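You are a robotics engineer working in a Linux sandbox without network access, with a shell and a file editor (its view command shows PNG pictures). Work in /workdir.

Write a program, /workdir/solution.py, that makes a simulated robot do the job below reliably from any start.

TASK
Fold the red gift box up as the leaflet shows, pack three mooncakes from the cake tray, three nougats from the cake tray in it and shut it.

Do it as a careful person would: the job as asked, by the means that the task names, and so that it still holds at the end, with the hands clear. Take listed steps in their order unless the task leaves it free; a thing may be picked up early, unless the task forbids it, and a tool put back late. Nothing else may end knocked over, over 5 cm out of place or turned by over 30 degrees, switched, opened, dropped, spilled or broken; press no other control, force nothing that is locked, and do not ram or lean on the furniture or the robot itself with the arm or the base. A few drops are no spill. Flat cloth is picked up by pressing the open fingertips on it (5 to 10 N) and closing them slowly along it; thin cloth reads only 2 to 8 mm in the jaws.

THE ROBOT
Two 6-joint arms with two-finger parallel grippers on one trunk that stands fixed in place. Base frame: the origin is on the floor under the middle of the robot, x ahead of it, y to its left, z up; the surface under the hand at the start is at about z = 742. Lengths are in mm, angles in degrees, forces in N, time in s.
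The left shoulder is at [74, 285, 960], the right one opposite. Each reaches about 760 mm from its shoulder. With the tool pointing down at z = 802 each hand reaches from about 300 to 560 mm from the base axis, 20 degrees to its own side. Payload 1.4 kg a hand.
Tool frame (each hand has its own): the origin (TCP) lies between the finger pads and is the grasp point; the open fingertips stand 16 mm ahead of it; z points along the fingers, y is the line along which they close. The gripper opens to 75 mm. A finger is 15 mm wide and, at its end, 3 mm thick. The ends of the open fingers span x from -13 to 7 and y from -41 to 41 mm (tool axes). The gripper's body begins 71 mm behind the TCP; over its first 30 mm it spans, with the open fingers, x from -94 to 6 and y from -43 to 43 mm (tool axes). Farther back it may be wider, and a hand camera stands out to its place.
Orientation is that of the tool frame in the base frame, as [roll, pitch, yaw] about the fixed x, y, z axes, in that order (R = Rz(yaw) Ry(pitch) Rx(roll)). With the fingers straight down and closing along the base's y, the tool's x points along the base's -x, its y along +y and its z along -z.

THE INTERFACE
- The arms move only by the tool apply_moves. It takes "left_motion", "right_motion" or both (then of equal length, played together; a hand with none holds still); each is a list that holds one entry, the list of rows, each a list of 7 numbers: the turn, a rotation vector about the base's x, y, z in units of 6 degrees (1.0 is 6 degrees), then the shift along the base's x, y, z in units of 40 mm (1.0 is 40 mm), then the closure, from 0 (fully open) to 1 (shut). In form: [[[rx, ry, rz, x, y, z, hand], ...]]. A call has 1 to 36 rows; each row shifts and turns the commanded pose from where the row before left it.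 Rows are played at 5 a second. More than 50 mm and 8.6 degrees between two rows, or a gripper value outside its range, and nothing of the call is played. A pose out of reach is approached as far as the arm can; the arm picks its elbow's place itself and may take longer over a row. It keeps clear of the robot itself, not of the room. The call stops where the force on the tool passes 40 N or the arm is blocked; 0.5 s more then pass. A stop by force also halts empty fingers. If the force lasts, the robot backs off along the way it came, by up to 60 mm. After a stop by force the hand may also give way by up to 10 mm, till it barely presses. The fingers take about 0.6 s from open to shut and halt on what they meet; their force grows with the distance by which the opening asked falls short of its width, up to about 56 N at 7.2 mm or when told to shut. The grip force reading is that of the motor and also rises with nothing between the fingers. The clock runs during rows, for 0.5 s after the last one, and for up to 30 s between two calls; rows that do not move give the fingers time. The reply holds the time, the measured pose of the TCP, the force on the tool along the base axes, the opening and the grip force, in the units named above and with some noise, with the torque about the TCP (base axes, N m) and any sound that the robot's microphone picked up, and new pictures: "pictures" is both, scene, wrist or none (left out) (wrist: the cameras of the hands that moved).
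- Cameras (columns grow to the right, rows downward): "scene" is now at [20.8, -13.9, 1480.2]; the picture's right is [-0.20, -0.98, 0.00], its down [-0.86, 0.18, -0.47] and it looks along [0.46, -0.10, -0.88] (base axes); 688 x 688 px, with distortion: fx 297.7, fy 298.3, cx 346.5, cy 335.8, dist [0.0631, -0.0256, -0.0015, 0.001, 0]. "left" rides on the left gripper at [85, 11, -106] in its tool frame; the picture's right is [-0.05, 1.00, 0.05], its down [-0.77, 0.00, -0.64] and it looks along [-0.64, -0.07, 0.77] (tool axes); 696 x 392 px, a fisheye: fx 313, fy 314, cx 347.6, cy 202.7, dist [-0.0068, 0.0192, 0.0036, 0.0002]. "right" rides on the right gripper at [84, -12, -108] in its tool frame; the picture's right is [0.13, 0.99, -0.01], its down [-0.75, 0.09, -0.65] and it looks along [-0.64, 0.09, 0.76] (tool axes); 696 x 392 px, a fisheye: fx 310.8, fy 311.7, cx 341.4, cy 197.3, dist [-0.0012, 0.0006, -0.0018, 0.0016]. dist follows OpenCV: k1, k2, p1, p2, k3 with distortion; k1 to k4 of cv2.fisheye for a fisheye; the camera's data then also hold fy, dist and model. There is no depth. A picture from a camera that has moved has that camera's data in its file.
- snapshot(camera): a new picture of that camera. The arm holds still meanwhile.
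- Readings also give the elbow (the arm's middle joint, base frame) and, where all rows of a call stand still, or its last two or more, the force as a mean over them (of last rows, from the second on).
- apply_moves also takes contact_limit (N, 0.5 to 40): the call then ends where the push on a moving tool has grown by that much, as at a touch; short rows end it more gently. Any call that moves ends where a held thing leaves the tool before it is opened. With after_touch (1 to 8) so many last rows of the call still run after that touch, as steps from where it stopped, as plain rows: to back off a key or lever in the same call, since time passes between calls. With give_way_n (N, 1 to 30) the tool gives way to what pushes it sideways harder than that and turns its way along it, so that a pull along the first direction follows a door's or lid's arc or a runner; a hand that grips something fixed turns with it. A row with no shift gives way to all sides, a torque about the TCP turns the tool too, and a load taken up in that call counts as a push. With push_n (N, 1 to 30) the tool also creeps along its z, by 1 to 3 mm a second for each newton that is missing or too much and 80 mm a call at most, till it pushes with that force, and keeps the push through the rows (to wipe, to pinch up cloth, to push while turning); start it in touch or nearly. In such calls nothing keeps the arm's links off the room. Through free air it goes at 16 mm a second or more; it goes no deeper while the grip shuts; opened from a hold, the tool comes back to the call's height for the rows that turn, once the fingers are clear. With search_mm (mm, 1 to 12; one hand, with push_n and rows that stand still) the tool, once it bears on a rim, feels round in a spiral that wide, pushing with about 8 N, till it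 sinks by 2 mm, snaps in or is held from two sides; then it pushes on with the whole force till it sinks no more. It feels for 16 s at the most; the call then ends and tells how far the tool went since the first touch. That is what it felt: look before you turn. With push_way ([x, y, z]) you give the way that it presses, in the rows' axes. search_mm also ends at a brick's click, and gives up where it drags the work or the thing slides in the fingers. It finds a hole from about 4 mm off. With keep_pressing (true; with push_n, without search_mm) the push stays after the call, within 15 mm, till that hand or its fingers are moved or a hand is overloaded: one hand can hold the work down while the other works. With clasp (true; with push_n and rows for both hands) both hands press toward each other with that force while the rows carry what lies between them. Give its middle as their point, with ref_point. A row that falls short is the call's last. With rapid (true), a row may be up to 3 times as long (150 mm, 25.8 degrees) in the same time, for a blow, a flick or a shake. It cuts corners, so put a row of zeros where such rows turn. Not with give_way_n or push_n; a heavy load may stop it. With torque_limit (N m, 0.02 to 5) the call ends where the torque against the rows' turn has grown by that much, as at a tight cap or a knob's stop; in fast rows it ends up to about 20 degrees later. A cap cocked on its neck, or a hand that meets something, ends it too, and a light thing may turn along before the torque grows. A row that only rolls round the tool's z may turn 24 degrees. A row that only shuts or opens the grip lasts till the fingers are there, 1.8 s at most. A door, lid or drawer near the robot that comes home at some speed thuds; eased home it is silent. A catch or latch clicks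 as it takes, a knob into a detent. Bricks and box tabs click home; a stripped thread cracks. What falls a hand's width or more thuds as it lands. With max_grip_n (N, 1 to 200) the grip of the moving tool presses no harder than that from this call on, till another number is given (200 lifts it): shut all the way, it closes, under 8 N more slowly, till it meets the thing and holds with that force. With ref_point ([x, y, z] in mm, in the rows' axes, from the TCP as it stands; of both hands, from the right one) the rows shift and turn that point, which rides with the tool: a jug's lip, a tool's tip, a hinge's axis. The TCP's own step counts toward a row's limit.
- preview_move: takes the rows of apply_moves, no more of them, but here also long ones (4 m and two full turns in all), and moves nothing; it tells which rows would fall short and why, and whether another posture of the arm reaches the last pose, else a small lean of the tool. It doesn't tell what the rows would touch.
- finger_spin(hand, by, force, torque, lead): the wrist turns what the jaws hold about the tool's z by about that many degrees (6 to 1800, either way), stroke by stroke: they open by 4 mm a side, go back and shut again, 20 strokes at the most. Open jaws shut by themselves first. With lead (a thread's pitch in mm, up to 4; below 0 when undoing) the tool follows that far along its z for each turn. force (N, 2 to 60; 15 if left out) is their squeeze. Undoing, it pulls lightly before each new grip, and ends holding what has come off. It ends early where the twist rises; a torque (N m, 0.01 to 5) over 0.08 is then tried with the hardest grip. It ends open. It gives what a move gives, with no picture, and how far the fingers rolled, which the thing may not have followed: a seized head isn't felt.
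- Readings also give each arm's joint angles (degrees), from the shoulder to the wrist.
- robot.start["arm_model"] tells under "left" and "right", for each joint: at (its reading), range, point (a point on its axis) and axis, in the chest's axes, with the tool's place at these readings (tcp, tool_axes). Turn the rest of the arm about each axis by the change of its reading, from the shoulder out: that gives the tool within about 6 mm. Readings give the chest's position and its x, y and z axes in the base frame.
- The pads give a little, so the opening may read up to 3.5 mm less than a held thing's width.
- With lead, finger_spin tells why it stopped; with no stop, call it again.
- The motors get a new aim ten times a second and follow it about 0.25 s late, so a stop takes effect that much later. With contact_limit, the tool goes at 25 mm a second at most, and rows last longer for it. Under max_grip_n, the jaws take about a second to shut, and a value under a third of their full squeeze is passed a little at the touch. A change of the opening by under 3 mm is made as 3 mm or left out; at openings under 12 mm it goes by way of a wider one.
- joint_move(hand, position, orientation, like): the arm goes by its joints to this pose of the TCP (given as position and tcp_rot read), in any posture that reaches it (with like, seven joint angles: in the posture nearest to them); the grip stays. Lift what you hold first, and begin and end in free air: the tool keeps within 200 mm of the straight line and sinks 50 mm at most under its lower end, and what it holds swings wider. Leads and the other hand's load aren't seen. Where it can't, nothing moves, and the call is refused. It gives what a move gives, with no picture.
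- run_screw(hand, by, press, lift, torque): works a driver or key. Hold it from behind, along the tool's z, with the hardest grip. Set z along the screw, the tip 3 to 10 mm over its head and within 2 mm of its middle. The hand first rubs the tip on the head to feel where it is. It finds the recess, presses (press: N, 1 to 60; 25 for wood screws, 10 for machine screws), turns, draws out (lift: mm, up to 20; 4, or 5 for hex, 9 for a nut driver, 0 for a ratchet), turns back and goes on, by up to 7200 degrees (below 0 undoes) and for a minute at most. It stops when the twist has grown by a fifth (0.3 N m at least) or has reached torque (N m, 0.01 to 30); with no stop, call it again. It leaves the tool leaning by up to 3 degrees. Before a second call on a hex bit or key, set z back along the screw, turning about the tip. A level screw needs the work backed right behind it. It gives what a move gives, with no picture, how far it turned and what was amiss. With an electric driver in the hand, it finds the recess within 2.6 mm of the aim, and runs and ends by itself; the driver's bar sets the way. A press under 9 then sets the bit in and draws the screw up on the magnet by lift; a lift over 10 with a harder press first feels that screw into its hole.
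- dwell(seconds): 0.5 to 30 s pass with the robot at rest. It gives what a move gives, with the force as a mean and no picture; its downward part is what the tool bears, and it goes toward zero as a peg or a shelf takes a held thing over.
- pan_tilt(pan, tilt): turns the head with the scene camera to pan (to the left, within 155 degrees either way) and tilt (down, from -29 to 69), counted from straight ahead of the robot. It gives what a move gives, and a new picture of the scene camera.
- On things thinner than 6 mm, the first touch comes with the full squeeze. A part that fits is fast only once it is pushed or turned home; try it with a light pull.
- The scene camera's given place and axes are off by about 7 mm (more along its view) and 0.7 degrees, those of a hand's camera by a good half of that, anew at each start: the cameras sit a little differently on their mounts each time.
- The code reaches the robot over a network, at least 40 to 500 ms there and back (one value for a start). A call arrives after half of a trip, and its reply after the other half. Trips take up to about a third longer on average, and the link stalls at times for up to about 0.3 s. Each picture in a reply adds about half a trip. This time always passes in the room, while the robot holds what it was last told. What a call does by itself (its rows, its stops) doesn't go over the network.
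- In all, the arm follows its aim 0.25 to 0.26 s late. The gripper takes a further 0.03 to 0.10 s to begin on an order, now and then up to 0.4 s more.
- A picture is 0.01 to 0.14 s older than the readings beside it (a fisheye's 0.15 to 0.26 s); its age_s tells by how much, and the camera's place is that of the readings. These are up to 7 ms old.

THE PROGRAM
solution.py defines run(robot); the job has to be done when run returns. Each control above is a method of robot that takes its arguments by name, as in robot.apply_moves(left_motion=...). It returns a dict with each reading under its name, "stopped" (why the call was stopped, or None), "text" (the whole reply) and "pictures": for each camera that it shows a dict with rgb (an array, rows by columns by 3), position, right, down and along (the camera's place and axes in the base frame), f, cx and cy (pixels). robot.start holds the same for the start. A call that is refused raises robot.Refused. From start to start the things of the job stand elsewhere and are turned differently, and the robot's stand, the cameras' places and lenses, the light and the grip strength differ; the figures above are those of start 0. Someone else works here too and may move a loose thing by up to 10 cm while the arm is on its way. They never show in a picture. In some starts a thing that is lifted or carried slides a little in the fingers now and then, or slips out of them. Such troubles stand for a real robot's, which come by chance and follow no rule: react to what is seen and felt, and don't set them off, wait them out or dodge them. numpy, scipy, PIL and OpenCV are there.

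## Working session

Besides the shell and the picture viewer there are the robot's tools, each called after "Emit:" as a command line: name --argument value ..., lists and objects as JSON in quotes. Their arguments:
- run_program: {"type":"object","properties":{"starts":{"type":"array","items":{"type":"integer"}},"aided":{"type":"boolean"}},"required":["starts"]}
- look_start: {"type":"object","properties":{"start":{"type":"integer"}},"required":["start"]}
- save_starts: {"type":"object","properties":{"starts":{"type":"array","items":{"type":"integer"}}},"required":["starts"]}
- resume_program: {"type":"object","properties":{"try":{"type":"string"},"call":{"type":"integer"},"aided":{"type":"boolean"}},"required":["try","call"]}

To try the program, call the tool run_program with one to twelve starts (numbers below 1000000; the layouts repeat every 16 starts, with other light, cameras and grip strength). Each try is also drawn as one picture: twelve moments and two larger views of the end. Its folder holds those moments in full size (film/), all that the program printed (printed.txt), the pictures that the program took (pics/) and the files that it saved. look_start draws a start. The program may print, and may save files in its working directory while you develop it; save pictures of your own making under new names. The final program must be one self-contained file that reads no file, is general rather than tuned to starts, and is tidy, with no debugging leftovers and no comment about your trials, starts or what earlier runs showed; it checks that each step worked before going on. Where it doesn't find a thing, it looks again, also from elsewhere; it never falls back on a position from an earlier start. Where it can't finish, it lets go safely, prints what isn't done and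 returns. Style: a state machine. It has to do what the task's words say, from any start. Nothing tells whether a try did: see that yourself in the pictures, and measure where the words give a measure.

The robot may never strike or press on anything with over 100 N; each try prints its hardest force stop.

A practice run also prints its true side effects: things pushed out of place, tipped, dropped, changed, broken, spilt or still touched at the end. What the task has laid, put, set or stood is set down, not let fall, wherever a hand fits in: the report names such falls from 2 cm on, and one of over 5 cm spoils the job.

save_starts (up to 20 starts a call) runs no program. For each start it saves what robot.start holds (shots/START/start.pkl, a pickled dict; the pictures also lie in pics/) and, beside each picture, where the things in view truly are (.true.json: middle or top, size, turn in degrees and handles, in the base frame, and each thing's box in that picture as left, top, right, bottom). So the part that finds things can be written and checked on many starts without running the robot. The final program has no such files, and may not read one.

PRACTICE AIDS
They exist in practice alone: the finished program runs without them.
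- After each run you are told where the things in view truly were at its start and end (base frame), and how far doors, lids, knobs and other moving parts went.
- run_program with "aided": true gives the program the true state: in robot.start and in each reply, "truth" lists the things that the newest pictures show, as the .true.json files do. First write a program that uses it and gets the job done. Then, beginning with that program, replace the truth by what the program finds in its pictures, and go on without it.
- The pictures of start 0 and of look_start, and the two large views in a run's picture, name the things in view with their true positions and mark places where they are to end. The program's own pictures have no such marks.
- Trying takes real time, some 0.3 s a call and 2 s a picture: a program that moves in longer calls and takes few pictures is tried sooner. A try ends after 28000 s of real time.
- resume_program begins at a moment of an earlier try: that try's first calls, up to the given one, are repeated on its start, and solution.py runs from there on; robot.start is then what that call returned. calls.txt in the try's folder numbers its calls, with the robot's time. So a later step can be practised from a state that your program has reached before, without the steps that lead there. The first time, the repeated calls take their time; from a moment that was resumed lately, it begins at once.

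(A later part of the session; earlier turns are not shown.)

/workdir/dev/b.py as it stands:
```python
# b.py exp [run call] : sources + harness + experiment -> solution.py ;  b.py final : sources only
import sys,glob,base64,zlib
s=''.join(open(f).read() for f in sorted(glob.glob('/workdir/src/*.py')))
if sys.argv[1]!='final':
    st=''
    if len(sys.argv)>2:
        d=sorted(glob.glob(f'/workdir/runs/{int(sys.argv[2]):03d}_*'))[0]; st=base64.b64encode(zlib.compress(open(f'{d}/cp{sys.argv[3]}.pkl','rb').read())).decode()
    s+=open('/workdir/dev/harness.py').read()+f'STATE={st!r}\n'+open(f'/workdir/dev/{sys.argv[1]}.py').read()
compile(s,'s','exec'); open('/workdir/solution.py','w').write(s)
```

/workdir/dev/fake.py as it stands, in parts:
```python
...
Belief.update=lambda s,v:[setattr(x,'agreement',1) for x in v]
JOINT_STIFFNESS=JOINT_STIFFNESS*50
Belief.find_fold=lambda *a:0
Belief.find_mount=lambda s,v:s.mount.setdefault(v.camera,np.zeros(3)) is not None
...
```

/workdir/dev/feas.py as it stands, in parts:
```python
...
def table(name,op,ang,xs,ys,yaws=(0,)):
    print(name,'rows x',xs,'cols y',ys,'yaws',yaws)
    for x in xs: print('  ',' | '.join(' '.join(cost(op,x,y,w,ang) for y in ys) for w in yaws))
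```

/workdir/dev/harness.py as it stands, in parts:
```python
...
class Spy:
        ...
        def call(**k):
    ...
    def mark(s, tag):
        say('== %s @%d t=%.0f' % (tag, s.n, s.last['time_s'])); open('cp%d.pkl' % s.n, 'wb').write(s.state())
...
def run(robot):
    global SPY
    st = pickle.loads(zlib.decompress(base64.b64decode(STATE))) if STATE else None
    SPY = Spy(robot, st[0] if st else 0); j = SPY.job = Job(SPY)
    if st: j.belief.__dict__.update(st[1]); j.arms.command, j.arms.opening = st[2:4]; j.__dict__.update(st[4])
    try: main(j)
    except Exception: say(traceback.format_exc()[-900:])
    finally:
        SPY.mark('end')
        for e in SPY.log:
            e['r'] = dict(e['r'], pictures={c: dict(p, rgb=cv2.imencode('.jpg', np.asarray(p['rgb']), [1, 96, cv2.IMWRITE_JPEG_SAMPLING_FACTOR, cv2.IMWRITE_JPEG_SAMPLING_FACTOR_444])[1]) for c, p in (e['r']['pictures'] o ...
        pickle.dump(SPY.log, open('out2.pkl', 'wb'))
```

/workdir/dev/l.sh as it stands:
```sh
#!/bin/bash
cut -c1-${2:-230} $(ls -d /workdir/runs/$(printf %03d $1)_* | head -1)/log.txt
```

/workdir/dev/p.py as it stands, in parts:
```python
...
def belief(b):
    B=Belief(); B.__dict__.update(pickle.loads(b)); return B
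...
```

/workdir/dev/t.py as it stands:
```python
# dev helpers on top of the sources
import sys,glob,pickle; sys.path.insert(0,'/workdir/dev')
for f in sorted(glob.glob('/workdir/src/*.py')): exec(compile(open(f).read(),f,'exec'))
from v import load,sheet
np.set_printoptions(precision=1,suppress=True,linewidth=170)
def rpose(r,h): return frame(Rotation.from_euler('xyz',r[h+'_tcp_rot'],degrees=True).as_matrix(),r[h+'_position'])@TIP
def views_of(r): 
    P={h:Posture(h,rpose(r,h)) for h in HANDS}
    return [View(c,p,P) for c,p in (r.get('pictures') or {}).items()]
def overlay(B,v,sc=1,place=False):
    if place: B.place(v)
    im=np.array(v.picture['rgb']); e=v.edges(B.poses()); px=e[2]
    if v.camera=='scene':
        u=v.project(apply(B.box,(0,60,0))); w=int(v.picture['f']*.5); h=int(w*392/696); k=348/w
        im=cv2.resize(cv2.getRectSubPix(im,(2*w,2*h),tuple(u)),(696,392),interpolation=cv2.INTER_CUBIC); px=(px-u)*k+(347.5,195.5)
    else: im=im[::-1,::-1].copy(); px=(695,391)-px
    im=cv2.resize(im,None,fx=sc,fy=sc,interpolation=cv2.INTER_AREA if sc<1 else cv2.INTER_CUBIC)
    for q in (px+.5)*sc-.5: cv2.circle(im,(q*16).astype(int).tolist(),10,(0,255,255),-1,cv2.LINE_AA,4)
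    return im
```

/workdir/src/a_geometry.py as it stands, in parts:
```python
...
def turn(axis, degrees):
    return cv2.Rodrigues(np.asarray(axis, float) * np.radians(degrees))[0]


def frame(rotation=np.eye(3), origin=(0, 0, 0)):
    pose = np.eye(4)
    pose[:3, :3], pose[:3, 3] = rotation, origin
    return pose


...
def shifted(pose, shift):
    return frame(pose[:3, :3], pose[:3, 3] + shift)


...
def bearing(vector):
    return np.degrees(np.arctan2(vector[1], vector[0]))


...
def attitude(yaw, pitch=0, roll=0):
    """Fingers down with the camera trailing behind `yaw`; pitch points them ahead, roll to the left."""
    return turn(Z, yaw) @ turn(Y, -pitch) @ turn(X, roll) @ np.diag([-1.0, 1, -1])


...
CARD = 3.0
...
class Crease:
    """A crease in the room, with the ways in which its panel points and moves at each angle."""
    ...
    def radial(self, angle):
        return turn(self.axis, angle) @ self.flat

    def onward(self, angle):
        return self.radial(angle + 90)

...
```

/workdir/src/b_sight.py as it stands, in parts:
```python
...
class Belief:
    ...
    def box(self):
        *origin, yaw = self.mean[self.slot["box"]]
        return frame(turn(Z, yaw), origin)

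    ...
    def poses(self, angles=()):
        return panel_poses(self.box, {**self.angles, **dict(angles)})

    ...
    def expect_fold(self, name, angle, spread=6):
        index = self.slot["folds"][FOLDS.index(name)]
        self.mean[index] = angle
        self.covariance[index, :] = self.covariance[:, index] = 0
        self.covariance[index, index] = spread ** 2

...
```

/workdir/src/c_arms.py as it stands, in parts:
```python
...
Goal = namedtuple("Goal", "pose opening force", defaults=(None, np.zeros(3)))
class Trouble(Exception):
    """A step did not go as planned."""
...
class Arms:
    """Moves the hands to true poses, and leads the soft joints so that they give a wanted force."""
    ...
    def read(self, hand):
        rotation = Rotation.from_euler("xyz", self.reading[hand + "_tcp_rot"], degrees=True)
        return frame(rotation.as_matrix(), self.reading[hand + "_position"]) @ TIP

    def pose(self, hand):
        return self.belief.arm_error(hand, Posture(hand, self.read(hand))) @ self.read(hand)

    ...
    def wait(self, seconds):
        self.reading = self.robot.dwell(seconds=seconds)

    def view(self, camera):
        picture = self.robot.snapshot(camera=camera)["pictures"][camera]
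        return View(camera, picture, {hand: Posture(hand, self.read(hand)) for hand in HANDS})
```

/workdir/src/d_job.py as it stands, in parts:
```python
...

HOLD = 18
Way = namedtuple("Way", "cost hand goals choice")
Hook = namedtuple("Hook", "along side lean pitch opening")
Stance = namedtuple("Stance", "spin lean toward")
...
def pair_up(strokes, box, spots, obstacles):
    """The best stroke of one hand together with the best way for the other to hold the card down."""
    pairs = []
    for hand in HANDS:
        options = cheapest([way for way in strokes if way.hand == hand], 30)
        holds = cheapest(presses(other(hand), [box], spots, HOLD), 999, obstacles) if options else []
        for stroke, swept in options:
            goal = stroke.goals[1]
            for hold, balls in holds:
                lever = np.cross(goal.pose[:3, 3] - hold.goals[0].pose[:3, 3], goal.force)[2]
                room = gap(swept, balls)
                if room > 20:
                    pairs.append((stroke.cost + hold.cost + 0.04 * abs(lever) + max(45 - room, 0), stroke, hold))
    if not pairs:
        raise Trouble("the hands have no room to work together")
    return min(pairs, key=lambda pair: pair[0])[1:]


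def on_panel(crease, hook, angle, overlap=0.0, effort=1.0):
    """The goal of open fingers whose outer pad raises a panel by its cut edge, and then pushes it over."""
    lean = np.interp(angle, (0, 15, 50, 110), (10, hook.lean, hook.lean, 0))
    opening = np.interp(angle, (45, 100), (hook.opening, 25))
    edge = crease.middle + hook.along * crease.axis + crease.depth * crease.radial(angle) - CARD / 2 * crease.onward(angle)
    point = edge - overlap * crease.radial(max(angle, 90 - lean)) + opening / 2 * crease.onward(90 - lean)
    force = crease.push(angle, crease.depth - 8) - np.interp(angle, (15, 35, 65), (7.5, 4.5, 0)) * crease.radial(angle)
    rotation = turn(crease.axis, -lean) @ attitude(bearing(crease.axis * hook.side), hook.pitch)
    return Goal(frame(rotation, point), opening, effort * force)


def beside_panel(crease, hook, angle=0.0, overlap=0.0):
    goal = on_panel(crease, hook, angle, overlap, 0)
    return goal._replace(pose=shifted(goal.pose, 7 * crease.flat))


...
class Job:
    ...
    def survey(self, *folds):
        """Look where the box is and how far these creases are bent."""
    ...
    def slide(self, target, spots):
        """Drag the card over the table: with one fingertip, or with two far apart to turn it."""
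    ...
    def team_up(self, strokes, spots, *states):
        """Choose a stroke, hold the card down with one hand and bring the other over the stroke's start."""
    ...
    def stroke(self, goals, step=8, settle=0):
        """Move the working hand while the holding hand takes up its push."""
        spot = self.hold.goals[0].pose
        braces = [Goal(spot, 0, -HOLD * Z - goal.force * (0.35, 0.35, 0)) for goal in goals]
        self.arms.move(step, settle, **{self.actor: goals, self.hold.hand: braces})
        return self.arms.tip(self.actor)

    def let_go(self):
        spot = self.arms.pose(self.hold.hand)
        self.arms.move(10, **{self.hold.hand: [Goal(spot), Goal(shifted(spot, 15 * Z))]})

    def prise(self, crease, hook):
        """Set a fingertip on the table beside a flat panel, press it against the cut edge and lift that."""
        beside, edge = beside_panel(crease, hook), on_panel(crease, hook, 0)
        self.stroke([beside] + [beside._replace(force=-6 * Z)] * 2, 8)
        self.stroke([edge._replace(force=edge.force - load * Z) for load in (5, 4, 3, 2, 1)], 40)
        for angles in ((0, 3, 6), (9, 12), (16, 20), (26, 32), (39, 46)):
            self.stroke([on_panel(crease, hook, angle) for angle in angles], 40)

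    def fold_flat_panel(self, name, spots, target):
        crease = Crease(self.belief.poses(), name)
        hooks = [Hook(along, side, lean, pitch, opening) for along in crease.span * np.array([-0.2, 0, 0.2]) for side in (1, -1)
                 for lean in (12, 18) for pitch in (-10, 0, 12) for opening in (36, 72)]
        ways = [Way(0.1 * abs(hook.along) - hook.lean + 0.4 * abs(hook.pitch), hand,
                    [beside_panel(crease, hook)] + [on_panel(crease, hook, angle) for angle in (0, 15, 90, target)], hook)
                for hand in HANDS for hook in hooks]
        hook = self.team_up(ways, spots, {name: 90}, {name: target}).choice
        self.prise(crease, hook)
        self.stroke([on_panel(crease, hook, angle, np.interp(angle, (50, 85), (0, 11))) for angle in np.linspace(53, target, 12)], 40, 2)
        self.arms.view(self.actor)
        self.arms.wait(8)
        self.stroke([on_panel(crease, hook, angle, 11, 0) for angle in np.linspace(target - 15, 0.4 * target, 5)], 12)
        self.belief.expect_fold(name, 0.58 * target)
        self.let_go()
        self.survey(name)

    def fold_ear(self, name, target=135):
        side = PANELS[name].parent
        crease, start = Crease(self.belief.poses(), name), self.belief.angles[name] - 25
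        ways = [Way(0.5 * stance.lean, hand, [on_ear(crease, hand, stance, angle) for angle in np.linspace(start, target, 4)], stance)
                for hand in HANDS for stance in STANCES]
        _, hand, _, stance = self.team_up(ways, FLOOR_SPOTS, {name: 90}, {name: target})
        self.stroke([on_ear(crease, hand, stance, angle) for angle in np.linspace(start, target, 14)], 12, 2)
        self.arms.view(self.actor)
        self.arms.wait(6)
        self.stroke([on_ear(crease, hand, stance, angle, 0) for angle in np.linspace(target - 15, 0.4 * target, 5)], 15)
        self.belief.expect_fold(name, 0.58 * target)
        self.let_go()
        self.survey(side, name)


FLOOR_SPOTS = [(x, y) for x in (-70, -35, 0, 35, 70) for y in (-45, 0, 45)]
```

```bash
cd /workdir && dev/l.sh 42 | grep -v 'w75$\|~~'
```

```text
Traceback (most recent call last):
  File "solution.py", line 948, in run
    try: main(j)
  File "solution.py", line 958, in main
    j.fold_flat_panel('right side',FLOOR_SPOTS+[(-120,y) for y in (-45,0,45)],132); SPY.mark('rs')
  File "solution.py", line 867, in fold_flat_panel
    hook = self.team_up(ways, spots, {name: 90}, {name: target}).choice
  File "solution.py", line 833, in team_up
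    stroke, self.hold = pair_up(strokes, self.belief.box, spots, obstacles)
  File "solution.py", line 720, in pair_up
    raise Trouble("the hands have no room to work together")
<run_path>.Trouble: the hands have no room to work together

== end @27 t=60
```

```bash
cd /workdir && python - <<'EOF'
s=open('dev/fake.py').read()
s=s.replace("JOINT_STIFFNESS=JOINT_STIFFNESS*50\n","_aim=Arms.aim\nArms.aim=lambda s,h,g:_aim(s,h,g._replace(force=np.zeros(3)))\n")
open('dev/fake.py','w').write(s)
EOF
cat dev/feas.py
```

```text
exec(open('/workdir/dev/t.py').read())
say=lambda *a:0
class Stop(Exception): pass
def tu(self,strokes,spots,*states):
    ob=np.concatenate([standing(self.belief.poses(s)) for s in ({},*states)])
    raise Stop(pair_up(strokes,self.belief.box,spots,ob))
Job.team_up=tu
def cost(op,x,y,yaw,ang):
    j=Job.__new__(Job); B=j.belief=Belief(); B.mean[:4]=x,y,742,yaw
    for k,v in ang.items(): B.expect_fold(k,v)
    try: op(j)
    except Stop as e: s,h=e.args[0]; return '%s%2.0f+%-2.0f'%(s.hand[0],s.cost,h.cost)
    except Trouble: return '  --  '
def table(name,op,ang,xs,ys,yaws=(0,)):
    print(name,'rows x',xs,'cols y',ys,'yaws',yaws)
    for x in xs: print('  ',' | '.join(' '.join(cost(op,x,y,w,ang) for y in ys) for w in yaws))
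```

```bash
cd /workdir && cat > tmp/f1.py <<'EOF'
exec(open('/workdir/dev/feas.py').read())
table('far',lambda j:j.fold_flat_panel('right side',FLOOR_SPOTS+[(x,y) for x in (-85,0) for y in (-72,72)],132),{},(330,360,390,420),(-60,40,136,240),(-20,0,20))
EOF
time python tmp/f1.py
```

```text
far rows x (330, 360, 390, 420) cols y (-60, 40, 136, 240) yaws (-20, 0, 20)
   r-12+4  r-7+4  l 3+4  l-8+8  | r 2+4  l 6+4  l-5+7  l-5+13 | l-5+9  l-11+4  l-13+4  l-5+8 
   r-7+7  r-3+8    --   l 4+8  | r11+7    --   l-2+8  l-1+13 | l 1+7  l-7+7  l-7+7  l-7+8 
   r-0+7    --     --   l14+8  |   --     --   l10+8  l13+8  |   --   l 1+7  l-0+7  l-0+9 
     --     --     --     --   |   --     --     --     --   |   --     --   l12+8  l 5+9 
real	0m28.509s
user	0m28.495s
sys	0m0.050s
```

```bash
cd /workdir && cat > dev/e3.py <<'EOF'
def to(j,x,y): j.slide(frame(j.belief.box[:3,:3],(x,y,j.belief.box[2,3])),[(0,40)])
def main(j):
    to(j,435,110); j.fold_flat_panel('left side',FLOOR_SPOTS,132); SPY.mark('ls')
    to(j,350,150); j.fold_flat_panel('right side',FLOOR_SPOTS,132); SPY.mark('rs')
    to(j,420,100)
    for n in ('left front ear','right front ear','left back ear','right back ear'):
        j.fold_ear(n); SPY.mark(n)
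EOF
python dev/b.py e3 22 27 && python dev/fake.py | grep -v scan
```

```text
cpu 8.697281122207642
   slide [('left', ((0, 40), Stance(spin=0, lean=0, toward=0)))]
   plan left [34, 1, 18, -10, 72] -11 hold (70, -45) (-45, 24, 0) 8
== ls @53 t=0
   slide [('left', ((0, 40), Stance(spin=0, lean=0, toward=0)))]
   plan left [0, -1, 12, -10, 72] 0 hold (-70, 0) (45, 12, 0) 17
== rs @79 t=0
   slide [('left', ((0, 40), Stance(spin=0, lean=0, toward=0)))]
   plan right [-95, 0, 0] 0 hold (0, 45) (0, 20, -60) 6
== left front ear @98 t=0
   plan right [-95, 20, 60] 10 hold (-70, 45) (95, 0, 0) 2
== right front ear @109 t=0
   plan left [95, 0, 0] 0 hold (-35, -45) (0, 20, 60) 6
== left back ear @120 t=0
   plan left [95, 0, 0] 0 hold (-70, 0) (0, 12, 0) 4
== right back ear @131 t=0
== end @131 t=0
```

Emit:
resume_program --try "022_start0" --call 27 --aided true

```text
start 0: the program ran to its end; ended at 200 s after 61 calls; force stops 1, the hardest at 47 N; side effects: gift left front ear is still touched; picture: runs/043_start0/film.png
truly, at the start (base frame, mm): red gift box middle [425.0, 126.0, 744.0], turned -20.0 degrees; mooncake middle [471.0, -344.0, 756.0], turned 10.0 degrees; red gift box inside top [425.0, 128.0, 745.0], turned -20.0 degrees; mooncake middle [358.0, -272.0, 756.0], turned 133.0 degrees; mooncake middle [450.0, -170.0, 756.0], turned 145.0 degrees; nougat middle [388.0, -363.0, 756.0], turned 123.0 degrees; nougat middle [361.0, -186.0, 756.0], turned -17.0 degrees; nougat middle [459.0, -262.0, 756.0], turned 31.0 degrees; red gift box left front ear middle [265.0, 66.0, 744.0], turned to -0.0 degrees (shut 90.0, open 0.0); cake tray middle [414.0, -260.0, 749.0], turned -167.0 degrees; red gift box wall top middle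 [375.0, -8.0, 744.0], turned to -0.0 degrees (shut 90.0, open 0.0); red gift box inner wall middle [364.0, -35.0, 744.0], turned to -0.0 degrees (shut 90.0, open 0.0); red gift box front wall middle [385.0, 20.0, 744.0], turned to -0.0 degrees (shut 90.0, open 0.0); red gift box left side middle [305.0, 171.0, 744.0], turned to 0.0 degrees (shut 90.0, open 0.0); red gift box right front ear middle [505.0, -24.0, 744.0], turned to 0.0 degrees (shut 90.0, open 0.0); red gift box left back ear middle [344.0, 276.0, 744.0], turned to 0.0 degrees (shut 90.0, open 0.0)
truly, at the end (base frame, mm): red gift box middle [418.0, 114.0, 744.0], turned -7.0 degrees; mooncake middle [471.0, -344.0, 756.0], turned 10.0 degrees; red gift box inside top [418.0, 116.0, 745.0], turned -7.0 degrees; mooncake middle [450.0, -170.0, 756.0], turned 145.0 degrees; nougat middle [388.0, -363.0, 756.0], turned 123.0 degrees; nougat middle [361.0, -186.0, 756.0], turned -17.0 degrees; nougat middle [459.0, -262.0, 756.0], turned 31.0 degrees; red gift box left front ear middle [277.0, 17.0, 744.0], turned to 0.0 degrees (shut 90.0, open 0.0); red gift box back wall middle [431.0, 226.0, 744.0], turned to -0.0 degrees (shut 90.0, open 0.0); red gift box left side middle [291.0, 129.0, 744.0], turned to -0.0 degrees (shut 90.0, open 0.0); red gift box front wall middle [405.0, 1.0, 744.0], turned to 0.0 degrees (shut 90.0, open 0.0); red gift box wall top middle [401.0, -28.0, 744.0], turned to -0.0 degrees (shut 90.0, open 0.0); red gift box right side middle [545.0, 99.0, 744.0], turned to 0.0 degrees (shut 90.0, open 0.0); red gift box left back ear middle [304.0, 241.0, 744.0], turned to 0.0 degrees (shut 90.0, open 0.0); red gift box inner wall middle [398.0, -57.0, 744.0], turned to -0.0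 degrees (shut 90.0, open 0.0); red gift box right back ear middle [558.0, 211.0, 744.0], turned to 0.0 degrees (shut 90.0, open 0.0)
truly, parts that move: red gift box left front ear turns from 90 (shut) to 0 (open) degrees: -0 at the start, -0 to -0 on the way, 0 at the end; red gift box wall top turns from 90 (shut) to 0 (open) degrees: -0 at the start, -0 to -0 on the way, -0 at the end; red gift box inner wall turns from 90 (shut) to 0 (open) degrees: -0 at the start, -0 to -0 on the way, -0 at the end; red gift box front wall turns from 90 (shut) to 0 (open) degrees: -0 at the start, -0 to 0.1 on the way, 0 at the end; red gift box left side turns from 90 (shut) to 0 (open) degrees: 0 at the start, 0 to 7.3 on the way, -0 at the end; red gift box right front ear turns from 90 (shut) to 0 (open) degrees: 0 at the start, 0 to 0 on the way, 0 at the end; red gift box left back ear turns from 90 (shut) to 0 (open) degrees: 0 at the start, 0 to 0 on the way, 0 at the end; red gift box left lid wing turns from 90 (shut) to 0 (open) degrees: 0 at the start, 0 to 0 on the way, 0 at the end
```

```bash
cd /workdir && dev/l.sh 43 | grep -v 'w75$\|~~'
```

```text
   slide [('left', ((0, 40), Stance(spin=0, lean=0, toward=0)))]
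#28 l[0.6 40.3 16.0] F(-0 -0 1) w0
#29 l[50.4 25.3 1.0] F(-7 3 8) w0 rgb=(433, 121, 744, -5, 0)
#30 l[50.7 26.9 1.3] F(2 -1 10) w0 rgb=(434, 121, 744, -5, 0)
#31 l[50.7 27.2 20.4] F(-2 1 -1) w0
   fit s1.00 l1.00 r0.99 [432.6 110.9 742.7  -5.9] 
   plan left [34, 1, 18, -10, 72] -8 hold (70, -45) (-45, 24, 0) 8
#36 l[-124.7 32.2 20.5] F(-1 0 2) w72 r[67.1 -46.2 16.6] F(1 0 1) w0
#37 r[65.8 -54.5 -5.0] F(0 1 18) w0 rgb=(433, 121, 744, -5, 0)
#38 l[-127.5 33.1 6.1] F(-2 2 17) w72 r[64.5 -54.3 -5.9] F(3 1 19) w0
#39 l[-122.3 32.7 6.4] F(-10 6 17) w73 r[62.3 -52.8 -6.2] F(5 4 16) w0
#40 l[-108.0 35.6 14.3] F(-4 -1 -3) w73 r[63.2 -56.9 -6.2] F(3 1 17) w0 rgb=(439, 119, 744, -7, 0) ls=2
#41 l[-106.6 37.9 21.7] F(-2 -1 -4) w73 r[63.6 -57.2 -6.2] F(4 0 17) w0 rgb=(440, 119, 744, -8, 0) ls=7
#42 l[-75.0 32.7 46.8] F(1 0 -4) w72 r[63.7 -57.3 -6.3] F(2 -1 19) w0 rgb=(441, 119, 744, -8, 0) ls=0
#43 l[-78.4 33.9 52.2] F(1 -1 2) w72 r[63.8 -57.1 -6.0] F(2 -1 18) w0
#44 l[-80.9 33.2 58.3] F(-0 -1 -4) w72 r[64.3 -57.3 -6.0] F(3 2 19) w0
#45 l[-39.5 35.4 31.3] F(-2 1 1) w25 r[64.6 -57.4 -5.8] F(3 2 18) w0
#47 rgb=(440, 119, 744, -8, 0)
#48 l[-100.6 33.8 40.0] F(2 -0 -3) w65 r[66.1 -58.7 -6.1] F(2 2 19) w0
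#49 r[66.2 -58.5 9.4] F(8 6 -2) w0
   scan left side 20.0
   fit s1.00 l1.00 r0.99 [438.1 109.  742.6  -8.6] ls=5(0)
== ls @53 t=118
   slide [('left', ((0, 40), Stance(spin=0, lean=0, toward=0)))]
#54 l[2.5 40.1 15.9] F(-1 0 0) w0
#55 l[-92.7 65.7 1.7] F(6 -2 9) w0 rgb=(358, 153, 744, -9, 0)
#56 l[-95.1 67.5 1.8] F(6 -4 8) w0 rgb=(356, 155, 744, -10, 0)
#57 l[-97.1 68.0 22.1] F(1 -0 -2) w0 rgb=(354, 156, 744, -10, 0)
   fit s1.00 l0.98 r0.98 [352.2 146.7 742.5 -10.5] 
   plan left [0, -1, 12, -10, 72] 4 hold (-70, 0) (45, 24, 0) 8
#62 l[123.1 0.6 19.2] F(-4 1 1) w72 r[-69.4 1.7 15.3] F(-1 -4 2) w0
#63 r[-73.4 -8.1 -2.9] F(-0 1 19) w0 rgb=(354, 155, 744, -10, 0)
#64 l[125.6 1.6 4.4] F(1 0 9) w72 r[-73.3 -8.1 -2.9] F(0 2 17) w0 rgb=(354, 154, 744, -10, 0)
#65 l[114.6 -0.6 6.0] F(8 -2 1) w73 r[-71.0 -8.5 -2.5] F(-3 3 19) w0 rgb=(354, 155, 744, -9, 0)
#66 l[114.6 -1.1 11.5] F(7 -1 -1) w73 r[-71.1 -8.6 -2.6] F(-3 2 19) w0 rgb=(353, 155, 744, -9, 0) rs=4
#67 l[109.9 0.7 16.2] F(7 -2 -2) w73 r[-73.4 -10.7 -2.2] F(-4 3 18) w0 rgb=(348, 155, 744, -9, 0) rs=8
#68 l[75.3 3.1 31.4] F(-4 1 1) w72 r[-73.4 -10.6 -2.2] F(-4 3 18) w0 rs=0
#69 l[74.7 4.0 40.1] F(3 -1 -1) w72 r[-73.9 -11.1 -2.9] F(-3 1 19) w0
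#70 l[77.7 1.7 49.0] F(8 -1 -2) w72 r[-74.4 -11.1 -2.9] F(-3 2 18) w0
#71 l[34.9 4.6 28.6] F(2 -0 -1) w25 r[-74.8 -10.9 -3.1] F(-1 4 18) w0
#74 l[101.1 -0.9 37.3] F(-7 1 1) w65 r[-75.8 -10.3 -2.3] F(-0 3 17) w0
#75 r[-74.5 -10.6 11.6] F(-0 -0 -1) w0 rgb=(348, 154, 744, -9, 0)
   scan right side 0.0
   fit s1.00 l0.97 r0.97 [346.8 145.7 742.6  -9.3] 
== rs @79 t=177
   slide [('left', ((0, 40), Stance(spin=0, lean=0, toward=0)))]
#80 l[-2.6 40.4 17.0] F(-1 -0 1) w0
#81 l[83.4 5.2 0.9] F(-6 3 9) w0 rgb=(416, 115, 744, -7, 0)
#82 l[85.0 5.7 1.2] F(2 -1 11) w0 rgb=(418, 114, 744, -7, 0)
#83 l[85.4 5.5 20.1] F(-1 0 -1) w0
   fit s1.00 l0.97 r0.99 [415.6 104.1 742.5  -7.8] 
   plan right [45, 0, 0] 0 hold (0, 45) (95, 0, 0) 2
#88 l[-2.5 43.1 22.6] F(1 -0 -2) w0 r[-139.1 -112.7 2.1] F(0 0 2) w0 !stops so far: 1, the hardest at 47 N !stopped in row 28 (right hand): the force on the tool passed its limit at 47 N (the readings are from after the stop); the
elf.headroom, **{way.hand: Goal(shifted(way.goals[0].pose, 15 * Z), way.goals[0].opening)
                                       for way in (stroke, self.hold)})
                                       ^^^^^^^^^^^^^^^^^^^^^^^^^^^^^^^^
  File "solution.py", line 639, in travel
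    self.move(48, 1, **{hand: [routes[hand][step[hand]] for step in timings[i, j][1]] for hand in goals})
  File "solution.py", line 604, in move
    raise Trouble(self.reading["stopped"] or "a hand fell short of its goal")
<run_path>.Trouble: stopped in row 28 (right hand): the force on the tool passed its limit at 47 N (the readings are from after the stop); the commanded pose is now the measured one

== end @88 t=200
```

```bash
cd /workdir
python - <<'EOF'
import re
s=open('src/d_job.py').read()
a=s.index('def on_panel'); b=s.index('def beside_panel')
s=s[:a]+'''def on_panel(crease, hook, angle, overlap=0.0, effort=1.0):
    """The goal of open fingers whose outer pad raises a panel by its cut edge, and then pushes it over."""
    lean = np.interp(angle, (50, 110), (hook.lean, 0))
    opening = np.interp(angle, (45, 100), (hook.opening, 25))
    edge = crease.middle + hook.along * crease.axis + crease.depth * crease.radial(angle) - CARD / 2 * crease.onward(angle)
    point = edge - overlap * crease.radial(max(angle, 90 - lean)) + opening / 2 * crease.onward(90 - lean)
    force = crease.push(angle, crease.depth - 8) - np.interp(angle, (15, 35, 65), (6, 4, 0)) * crease.radial(angle)
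    rotation = turn(crease.axis, -lean) @ attitude(bearing(crease.axis * hook.side), hook.pitch)
    return Goal(frame(rotation, point), opening, effort * force)


'''+s[b:]
a=s.index('    def prise'); b=s.index('    def fold_ear')
s=s[:a]+'''    def prise(self, crease, hook):
        """Press a fingertip against the cut edge of a flat panel, and jerk that up before it can creep off."""
        beside, edge = beside_panel(crease, hook), on_panel(crease, hook, 0)
        lift = [on_panel(crease, hook, angle)._replace(force=2 * Z - PRISE * crease.flat) for angle in (21, 42)]
        for _ in range(4):
            level = self.stroke([beside] + [beside._replace(force=-5 * Z)] * 2, 8)[2]
            edge = edge._replace(pose=shifted(edge.pose, Z * (level - edge.pose[2, 3])))
            self.stroke([edge._replace(force=-push * crease.flat - load * Z)
                         for push, load in ((3, 3), (6, 2), (6, 1), (4, 4), (3, 9), (6, 9), (PRISE, 5))], 40)
            held = (lift[-1].pose[:3, 3] - self.stroke(lift, 45)) @ crease.flat < 25
            self.stroke([on_panel(crease, hook, 42, 0, 0), beside_panel(crease, hook, 25)], 20)
            if held:
                return
        raise Trouble("the fingertip slipped off the card's edge")

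    def fold_flat_panel(self, name, spots, target):
        crease = Crease(self.belief.poses(), name)
        hooks = [Hook(along, side, lean, pitch, opening) for along in crease.span * np.array([-0.2, 0, 0.2]) for side in (1, -1)
                 for pitch in (-10, 0, 12) for lean, opening in ((10, 40), (6, 72))]
        ways = [Way(0.1 * abs(hook.along) + hook.lean + 0.8 * abs(hook.pitch), hand,
                    [beside_panel(crease, hook), on_panel(crease, hook, 0)._replace(force=-PRISE * crease.flat)] + [on_panel(crease, hook, angle) for angle in (42, 90, target)], hook)
                for hand in HANDS for hook in hooks]
        hook = self.team_up(ways, spots, {name: 90}, {name: target}).choice
        self.prise(crease, hook)
        self.stroke([beside_panel(crease, hook, 12, 9)])
        self.stroke([on_panel(crease, hook, angle, 9) for angle in np.linspace(12, 45, 4)], 40)
        self.stroke([on_panel(crease, hook, angle, 10) for angle in np.linspace(55, target, 10)], 40, 2)
        self.arms.view(self.actor)
        self.arms.wait(8)
        self.stroke([on_panel(crease, hook, angle, 11, 0) for angle in np.linspace(target - 15, 0.4 * target, 5)], 12)
        self.belief.expect_fold(name, 0.58 * target)
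        self.let_go()
        self.survey(name)

'''+s[b:]
s=s.replace('HOLD = 18\n','HOLD = 18\nPRISE = 10\n').replace('(0.35, 0.35, 0)','(0.45, 0.45, 0)')
open('src/d_job.py','w').write(s)
EOF
python dev/b.py e3 22 27 && python dev/fake.py | grep -v scan
```

```text
cpu 9.40444803237915
   slide [('left', ((0, 40), Stance(spin=0, lean=0, toward=0)))]
   plan left [34, 1, 6, -10, 72] 17 hold (70, -45) (-45, 24, 0) 8
== ls @52 t=0
   slide [('left', ((0, 40), Stance(spin=0, lean=0, toward=0)))]
   plan left [0, -1, 6, 0, 72] 7 hold (-70, 0) (45, 12, 0) 17
== rs @77 t=0
   slide [('left', ((0, 40), Stance(spin=0, lean=0, toward=0)))]
   plan right [-95, 0, 0] 0 hold (0, 45) (0, 20, -60) 6
== left front ear @96 t=0
   plan right [-95, 20, 60] 10 hold (-70, 45) (95, 0, 0) 2
== right front ear @107 t=0
   plan left [95, 0, 0] 0 hold (-35, -45) (0, 20, 60) 6
== left back ear @118 t=0
   plan left [95, 0, 0] 0 hold (-70, 0) (0, 12, 0) 4
== right back ear @129 t=0
== end @129 t=0
```

```bash
cd /workdir && sed -i "s/    to(j,420,100)/    assert min(SPY.T[n]['now'] for n in ('left side','right side'))>60\n    to(j,420,100)/" dev/e3.py && sed -i 's/traceback.format_exc()\[-900:\]/"".join(traceback.format_exc().splitlines(1)[-1:])[:300]+" ".join(f"{f.name}:{f.lineno}" for f in traceback.extract_tb(__import__("sys").exc_info()[2]))/' dev/harness.py && python dev/b.py e3 22 27
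```

```text
(no output)
```

Emit:
resume_program --try "022_start0" --call 27 --aided true

```text
start 0: the program ran to its end; ended at 112 s after 26 calls; force stops 0; side effects: gift is still touched; picture: runs/044_start0/film.png
truly, at the start (base frame, mm): red gift box middle [425.0, 126.0, 744.0], turned -20.0 degrees; mooncake middle [471.0, -344.0, 756.0], turned 10.0 degrees; red gift box inside top [425.0, 128.0, 745.0], turned -20.0 degrees; mooncake middle [358.0, -272.0, 756.0], turned 133.0 degrees; mooncake middle [450.0, -170.0, 756.0], turned 145.0 degrees; nougat middle [388.0, -363.0, 756.0], turned 123.0 degrees; nougat middle [361.0, -186.0, 756.0], turned -17.0 degrees; nougat middle [459.0, -262.0, 756.0], turned 31.0 degrees; red gift box left front ear middle [265.0, 66.0, 744.0], turned to -0.0 degrees (shut 90.0, open 0.0); cake tray middle [414.0, -260.0, 749.0], turned -167.0 degrees; red gift box wall top middle [375.0, -8.0, 744.0], turned to -0.0 degrees (shut 90.0, open 0.0); red gift box inner wall middle [364.0, -35.0, 744.0], turned to -0.0 degrees (shut 90.0, open 0.0); red gift box front wall middle [385.0, 20.0, 744.0], turned to -0.0 degrees (shut 90.0, open 0.0); red gift box left side middle [305.0, 171.0, 744.0], turned to 0.0 degrees (shut 90.0, open 0.0); red gift box right front ear middle [505.0, -24.0, 744.0], turned to 0.0 degrees (shut 90.0, open 0.0); red gift box left back ear middle [344.0, 276.0, 744.0], turned to 0.0 degrees (shut 90.0, open 0.0)
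truly, at the end (base frame, mm): red gift box middle [451.0, 120.0, 744.0], turned -16.0 degrees; mooncake middle [471.0, -344.0, 756.0], turned 10.0 degrees; red gift box inside top [451.0, 122.0, 745.0], turned -16.0 degrees; mooncake middle [450.0, -170.0, 756.0], turned 145.0 degrees; nougat middle [388.0, -363.0, 756.0], turned 123.0 degrees; nougat middle [361.0, -186.0, 756.0], turned -17.0 degrees; red gift box left side middle [328.0, 157.0, 744.0], turned to 0.2 degrees (shut 90.0, open 0.0); red gift box front wall middle [419.0, 12.0, 744.0], turned to 0.0 degrees (shut 90.0, open 0.0); red gift box right side middle [574.0, 84.0, 744.0], turned to 0.0 degrees (shut 90.0, open 0.0); red gift box right front ear middle [542.0, -24.0, 744.0], turned to 0.0 degrees (shut 90.0, open 0.0); red gift box wall top middle [411.0, -17.0, 744.0], turned to -0.0 degrees (shut 90.0, open 0.0); red gift box left back ear middle [360.0, 265.0, 744.0], turned to 0.0 degrees (shut 90.0, open 0.0); red gift box left front ear middle [296.0, 49.0, 744.0], turned to 0.0 degrees (shut 90.0, open 0.0); red gift box inner wall middle [402.0, -45.0, 744.0], turned to -0.0 degrees (shut 90.0, open 0.0); red gift box back wall middle [483.0, 229.0, 744.0], turned to 0.0 degrees (shut 90.0, open 0.0); red gift box right back ear middle [606.0, 192.0, 744.0], turned to 0.0 degrees (shut 90.0, open 0.0)
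truly, parts that move: red gift box left front ear turns from 90 (shut) to 0 (open) degrees: -0 at the start, -0 to -0 on the way, 0 at the end; red gift box wall top turns from 90 (shut) to 0 (open) degrees: -0 at the start, -0 to -0 on the way, -0 at the end; red gift box inner wall turns from 90 (shut) to 0 (open) degrees: -0 at the start, -0 to -0 on the way, -0 at the end; red gift box front wall turns from 90 (shut) to 0 (open) degrees: -0 at the start, -0 to -0 on the way, 0 at the end; red gift box left side turns from 90 (shut) to 0 (open) degrees: 0 at the start, 0 to 0.2 on the way, 0.2 at the end; red gift box right front ear turns from 90 (shut) to 0 (open) degrees: 0 at the start, 0 to 0 on the way, 0 at the end; red gift box left back ear turns from 90 (shut) to 0 (open) degrees: 0 at the start, 0 to 0 on the way, 0 at the end; red gift box left lid wing turns from 90 (shut) to 0 (open) degrees: 0 at the start, 0 to 0 on the way, 0 at the end
```

```bash
cd /workdir && dev/l.sh 44 | grep -v 'w75$\|~~'
```

```text
   slide [('left', ((0, 40), Stance(spin=0, lean=0, toward=0)))]
#28 l[0.6 40.3 16.0] F(-0 -0 1) w0
#29 l[50.4 25.3 1.0] F(-7 3 8) w0 rgb=(433, 121, 744, -5, 0)
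#30 l[50.7 26.9 1.3] F(2 -1 10) w0 rgb=(434, 121, 744, -5, 0)
#31 l[51.5 27.1 20.5] F(-1 -1 -2) w0
   fit s1.00 l0.99 r1.00 [432.8 110.7 742.7  -5.9] 
   plan left [34, 1, 6, -10, 72] 20 hold (70, -45) (-45, 24, 0) 8
#36 l[-124.1 31.9 18.3] F(-0 -0 2) w72 r[67.2 -46.0 16.8] F(-0 -1 1) w0
#37 r[64.4 -52.9 -4.7] F(-1 -0 17) w0
#38 l[-126.3 33.7 3.6] F(0 1 14) w72 r[64.5 -52.9 -4.7] F(0 1 18) w0
#39 l[-112.2 35.7 5.5] F(-15 4 8) w73 r[57.1 -55.5 -6.0] F(8 3 17) w0 rgb=(433, 119, 744, -6, 0)
#40 l[-32.7 25.6 63.5] F(1 -1 2) w72 r[57.2 -57.0 -6.3] F(4 2 17) w0 rgb=(439, 120, 744, -9, 0)
#41 l[-121.5 34.5 24.9] F(1 1 1) w72 r[61.2 -57.4 -4.9] F(1 -1 19) w0
#42 l[-126.5 34.3 3.2] F(1 4 19) w72 r[61.3 -57.5 -5.0] F(0 0 19) w0 rgb=(438, 120, 744, -9, 0)
#43 l[-100.4 34.3 7.2] F(-12 4 7) w73 r[56.4 -59.2 -5.9] F(7 2 17) w0 rgb=(445, 122, 744, -14, 0)
#44 l[-35.1 26.3 61.2] F(1 -1 -3) w72 r[56.1 -61.1 -6.0] F(5 -0 18) w0 rgb=(449, 121, 744, -16, 0)
#45 l[-122.4 33.9 25.8] F(-1 0 2) w72 r[59.9 -63.5 -6.2] F(1 1 22) w0
#46 l[-126.6 34.9 3.5] F(0 2 12) w72 r[60.0 -63.4 -6.2] F(2 1 21) w0
#47 l[-96.0 35.1 7.4] F(-13 3 9) w73 r[56.4 -61.8 -6.7] F(7 1 20) w0 rgb=(450, 121, 744, -16, 0)
#48 l[-35.2 28.1 62.0] F(-3 0 -2) w72 r[56.2 -61.9 -6.7] F(6 1 21) w0
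#49 l[-121.3 34.5 25.5] F(0 0 1) w72 r[58.7 -62.7 -5.8] F(1 -1 20) w0
#50 l[-127.1 35.1 3.4] F(1 2 14) w72 r[58.8 -62.7 -5.8] F(0 -0 21) w0
#51 l[-94.0 37.1 8.0] F(-13 2 9) w73 r[56.3 -61.5 -6.5] F(7 2 19) w0 rgb=(451, 121, 744, -16, 0)
#52 l[-34.2 27.8 63.5] F(-1 0 -3) w72 r[56.1 -61.7 -6.5] F(6 -0 19) w0 rgb=(451, 120, 744, -16, 0)
#53 l[-120.1 34.6 24.0] F(0 0 1) w72 r[59.7 -63.6 -5.8] F(1 1 22) w0
<run_path>.Trouble: the fingertip slipped off the card's edge
run:958 main:968 fold_flat_panel:876 prise:866
== end @53 t=112
```

```bash
cd /workdir
python - <<'EOF'
s=open('src/d_job.py').read()
a=s.index('            self.stroke([edge._replace(force=-push'); b=s.index('            self.stroke([on_panel(crease, hook, 42, 0, 0)')
s=s[:a]+'''            bite = [edge._replace(force=-PRISE * crease.flat - load * Z) for load in np.linspace(4, -4, 9)]
            self.stroke(bite, 45)
            held = (lift[-1].pose[:3, 3] - self.stroke(lift, 45)) @ crease.flat < 25
'''+s[b:]
s=s.replace('PRISE = 10','PRISE = 8.5').replace('(0.45, 0.45, 0)','(0.55, 0.55, 0)').replace('0.04 * abs(lever)','0.08 * abs(lever)')
s=s.replace('for x in (-70, -35, 0, 35, 70) for y in (-45, 0, 45)]','for x in (-88, -65, -30, 0, 30, 65, 88) for y in (-65, -32, 0, 32, 65)]').replace('np.array([-0.2, 0, 0.2])','np.linspace(-0.38, 0.38, 5)')
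open('src/d_job.py','w').write(s)
EOF
cat > tmp/f1.py <<'EOF'
exec(open('/workdir/dev/feas.py').read())
n=sys.argv[1]
table(n,lambda j:j.fold_flat_panel(n+' side',FLOOR_SPOTS,132),{},(340,380,420),(0,100,200),(-60,-30,0,30,60))
EOF
(python tmp/f1.py left > tmp/o1 & python tmp/f1.py right > tmp/o2; wait; cat tmp/o1 tmp/o2)
```

```text
left rows x (340, 380, 420) cols y (0, 100, 200) yaws (-60, -30, 0, 30, 60)
   l 9+6  l 9+6  l 9+8  | l12+9  l17+8  l17+10 |   --     --     --   | r12+9  r27+6  r25+2  | r 9+6  r 9+6  r15+6 
   l 6+6  l 6+6  l 6+8  | l10+6  l 9+9  l17+8  | l19+8  r16+8  l18+16 | r10+6  r20+6  r37+6  | r 6+6  r 6+6    --  
   l 6+6  l 6+5  l 9+8  | l 6+10 l12+10 l20+8  | l19+8  r19+8  r28+8  | r 6+10 r18+6  r29+6  | r 6+6  r 6+6    --  
right rows x (340, 380, 420) cols y (0, 100, 200) yaws (-60, -30, 0, 30, 60)
   r 6+6  r 6+6  r19+8  | r 6+8  r16+8  l 6+13 | r19+8  l 9+9  l 6+9  | l 6+8  l 6+4  l 6+4  | l 6+6  l 6+6  l 6+6 
   r 6+6  r 9+6  r22+7  | r12+4  r19+6  l14+8  | l35+8  l18+6  l 6+8  | l12+4  l 9+4  l 6+5  | l 6+6  l 6+6  l 6+6 
   r 7+6  r12+6  r37+7  | r19+6  r22+6  l31+23 | l39+8  l28+8  l25+8  | l19+6  l13+4  l12+9  | l 7+6  l 6+6  l 6+6 
```

```bash
cd /workdir && sed -i 's/to(j,435,110)/to(j,425,100)/; s/to(j,350,150)/to(j,370,180)/' dev/e3.py && python dev/b.py e3 22 27
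```

```text
(no output)
```

Emit:
resume_program --try "022_start0" --call 27 --aided true

```text
start 0: the program ran to its end; ended at 119 s after 26 calls; force stops 0; side effects: gift is still touched; picture: runs/045_start0/film.png
truly, at the start (base frame, mm): red gift box middle [425.0, 126.0, 744.0], turned -20.0 degrees; mooncake middle [471.0, -344.0, 756.0], turned 10.0 degrees; red gift box inside top [425.0, 128.0, 745.0], turned -20.0 degrees; mooncake middle [358.0, -272.0, 756.0], turned 133.0 degrees; mooncake middle [450.0, -170.0, 756.0], turned 145.0 degrees; nougat middle [388.0, -363.0, 756.0], turned 123.0 degrees; nougat middle [361.0, -186.0, 756.0], turned -17.0 degrees; nougat middle [459.0, -262.0, 756.0], turned 31.0 degrees; red gift box left front ear middle [265.0, 66.0, 744.0], turned to -0.0 degrees (shut 90.0, open 0.0); cake tray middle [414.0, -260.0, 749.0], turned -167.0 degrees; red gift box wall top middle [375.0, -8.0, 744.0], turned to -0.0 degrees (shut 90.0, open 0.0); red gift box inner wall middle [364.0, -35.0, 744.0], turned to -0.0 degrees (shut 90.0, open 0.0); red gift box front wall middle [385.0, 20.0, 744.0], turned to -0.0 degrees (shut 90.0, open 0.0); red gift box left side middle [305.0, 171.0, 744.0], turned to 0.0 degrees (shut 90.0, open 0.0); red gift box right front ear middle [505.0, -24.0, 744.0], turned to 0.0 degrees (shut 90.0, open 0.0); red gift box left back ear middle [344.0, 276.0, 744.0], turned to 0.0 degrees (shut 90.0, open 0.0)
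truly, at the end (base frame, mm): red gift box middle [427.0, 107.0, 744.0], turned -10.0 degrees; mooncake middle [471.0, -344.0, 756.0], turned 10.0 degrees; red gift box inside top [428.0, 108.0, 745.0], turned -10.0 degrees; mooncake middle [450.0, -170.0, 756.0], turned 145.0 degrees; nougat middle [388.0, -363.0, 756.0], turned 123.0 degrees; nougat middle [361.0, -186.0, 756.0], turned -17.0 degrees; nougat middle [459.0, -262.0, 756.0], turned 31.0 degrees; red gift box right side middle [554.0, 85.0, 744.0], turned to 1.1 degrees (shut 90.0, open 0.0); red gift box left side middle [301.0, 128.0, 744.0], turned to 0.0 degrees (shut 90.0, open 0.0); red gift box left back ear middle [320.0, 239.0, 744.0], turned to 0.0 degrees (shut 90.0, open 0.0); red gift box right front ear middle [535.0, -26.0, 744.0], turned to 0.0 degrees (shut 90.0, open 0.0); red gift box right back ear middle [573.0, 196.0, 744.0], turned to 0.1 degrees (shut 90.0, open 0.0); red gift box front wall middle [409.0, -5.0, 744.0], turned to 0.3 degrees (shut 90.0, open 0.0); red gift box back wall middle [446.0, 218.0, 744.0], turned to 0.0 degrees (shut 90.0, open 0.0); red gift box left front ear middle [282.0, 17.0, 744.0], turned to 0.2 degrees (shut 90.0, open 0.0); red gift box wall top middle [404.0, -34.0, 744.0], turned to -0.1 degrees (shut 90.0, open 0.0)
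truly, parts that move: red gift box left front ear turns from 90 (shut) to 0 (open) degrees: -0 at the start, -0 to 0.2 on the way, 0.2 at the end; red gift box wall top turns from 90 (shut) to 0 (open) degrees: -0 at the start, -0.1 to -0 on the way, -0.1 at the end; red gift box inner wall turns from 90 (shut) to 0 (open) degrees: -0 at the start, -0 to -0 on the way, 0 at the end; red gift box front wall turns from 90 (shut) to 0 (open) degrees: -0 at the start, -0 to 0.3 on the way, 0.3 at the end; red gift box left side turns from 90 (shut) to 0 (open) degrees: 0 at the start, 0 to 0.4 on the way, 0 at the end; red gift box right front ear turns from 90 (shut) to 0 (open) degrees: 0 at the start, 0 to 0 on the way, 0 at the end; red gift box left back ear turns from 90 (shut) to 0 (open) degrees: 0 at the start, 0 to 0 on the way, 0 at the end; red gift box left lid wing turns from 90 (shut) to 0 (open) degrees: 0 at the start, 0 to 0 on the way, 0 at the end
```

```bash
cd /workdir && dev/l.sh 45 | grep -v 'w75$\|~~'
```

```text
   slide [('left', ((0, 40), Stance(spin=0, lean=0, toward=0)))]
#28 l[1.1 39.9 15.7] F(-1 0 1) w0
#29 l[38.9 14.3 0.9] F(-8 6 10) w0 rgb=(421, 115, 744, -6, 0)
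#30 l[39.5 15.2 1.0] F(-7 4 10) w0
#31 l[39.7 15.4 20.1] F(-1 1 -2) w0
   fit s1.00 l1.00 r1.00 [419.8 104.5 742.6  -6.6] 
   plan left [32, 1, 6, -10, 72] 21 hold (88, 0) (-45, 24, 0) 16
#36 l[-123.3 31.0 18.8] F(-0 1 2) w72 r[87.3 -0.6 20.9] F(0 -1 1) w0
#37 r[85.8 -7.7 -4.6] F(-0 1 18) w0
#38 l[-126.4 32.2 3.6] F(-0 5 17) w72 r[85.9 -7.6 -4.6] F(-1 1 18) w0
#39 l[-117.3 30.9 5.7] F(-10 6 4) w73 r[75.8 -9.2 -6.5] F(6 3 17) w0 rgb=(417, 113, 744, -6, 0)
#40 l[-58.4 26.8 51.5] F(2 -1 -2) w72 r[80.4 -16.2 -6.6] F(5 -2 19) w0 rgb=(425, 106, 744, -8, 0) rs=1
#41 l[-122.1 32.4 25.6] F(2 1 0) w72 r[84.9 -17.1 -6.3] F(-0 -2 21) w0
#42 l[-126.8 33.4 3.7] F(3 4 18) w72 r[85.0 -17.1 -6.4] F(-0 -2 20) w0
#43 l[-105.5 26.4 9.0] F(-6 -0 -1) w73 r[81.4 -15.9 -6.8] F(3 -2 21) w0 rgb=(426, 107, 744, -9, 0)
#44 l[-45.0 26.0 57.3] F(1 -0 -2) w72 r[81.3 -15.9 -6.7] F(4 -2 20) w0
#45 l[-121.6 33.4 24.8] F(2 0 -0) w72 r[84.1 -17.8 -6.8] F(-0 -2 22) w0
#46 l[-127.4 34.1 3.7] F(2 3 15) w72 r[84.2 -17.8 -6.8] F(-0 -2 21) w0
#47 l[-104.6 27.0 9.1] F(-10 1 5) w73 r[81.4 -16.9 -6.8] F(5 -3 18) w0 rgb=(428, 107, 744, -9, 0)
#48 l[-44.8 25.4 58.3] F(-1 0 -1) w72 r[81.3 -16.9 -6.7] F(5 -3 20) w0 rgb=(427, 107, 744, -9, 0)
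#49 l[-121.0 33.6 23.2] F(-0 0 1) w72 r[85.2 -17.8 -5.8] F(-2 -2 21) w0
#50 l[-126.6 35.1 3.3] F(3 6 21) w72 r[85.3 -17.9 -5.9] F(-0 -1 21) w0
#51 l[-103.8 27.4 9.9] F(-10 1 0) w73 r[81.6 -17.3 -6.5] F(6 0 19) w0 rgb=(428, 107, 744, -10, 0)
#52 l[-43.7 24.6 58.0] F(-1 -0 -2) w72 r[81.4 -17.4 -6.5] F(5 -1 19) w0
#53 l[-121.7 34.8 24.3] F(0 0 1) w72 r[84.3 -18.7 -6.5] F(-1 -1 22) w0 rgb=(427, 107, 744, -10, 0)
<run_path>.Trouble: the fingertip slipped off the card's edge
run:958 main:968 fold_flat_panel:876 prise:866
== end @53 t=119
```

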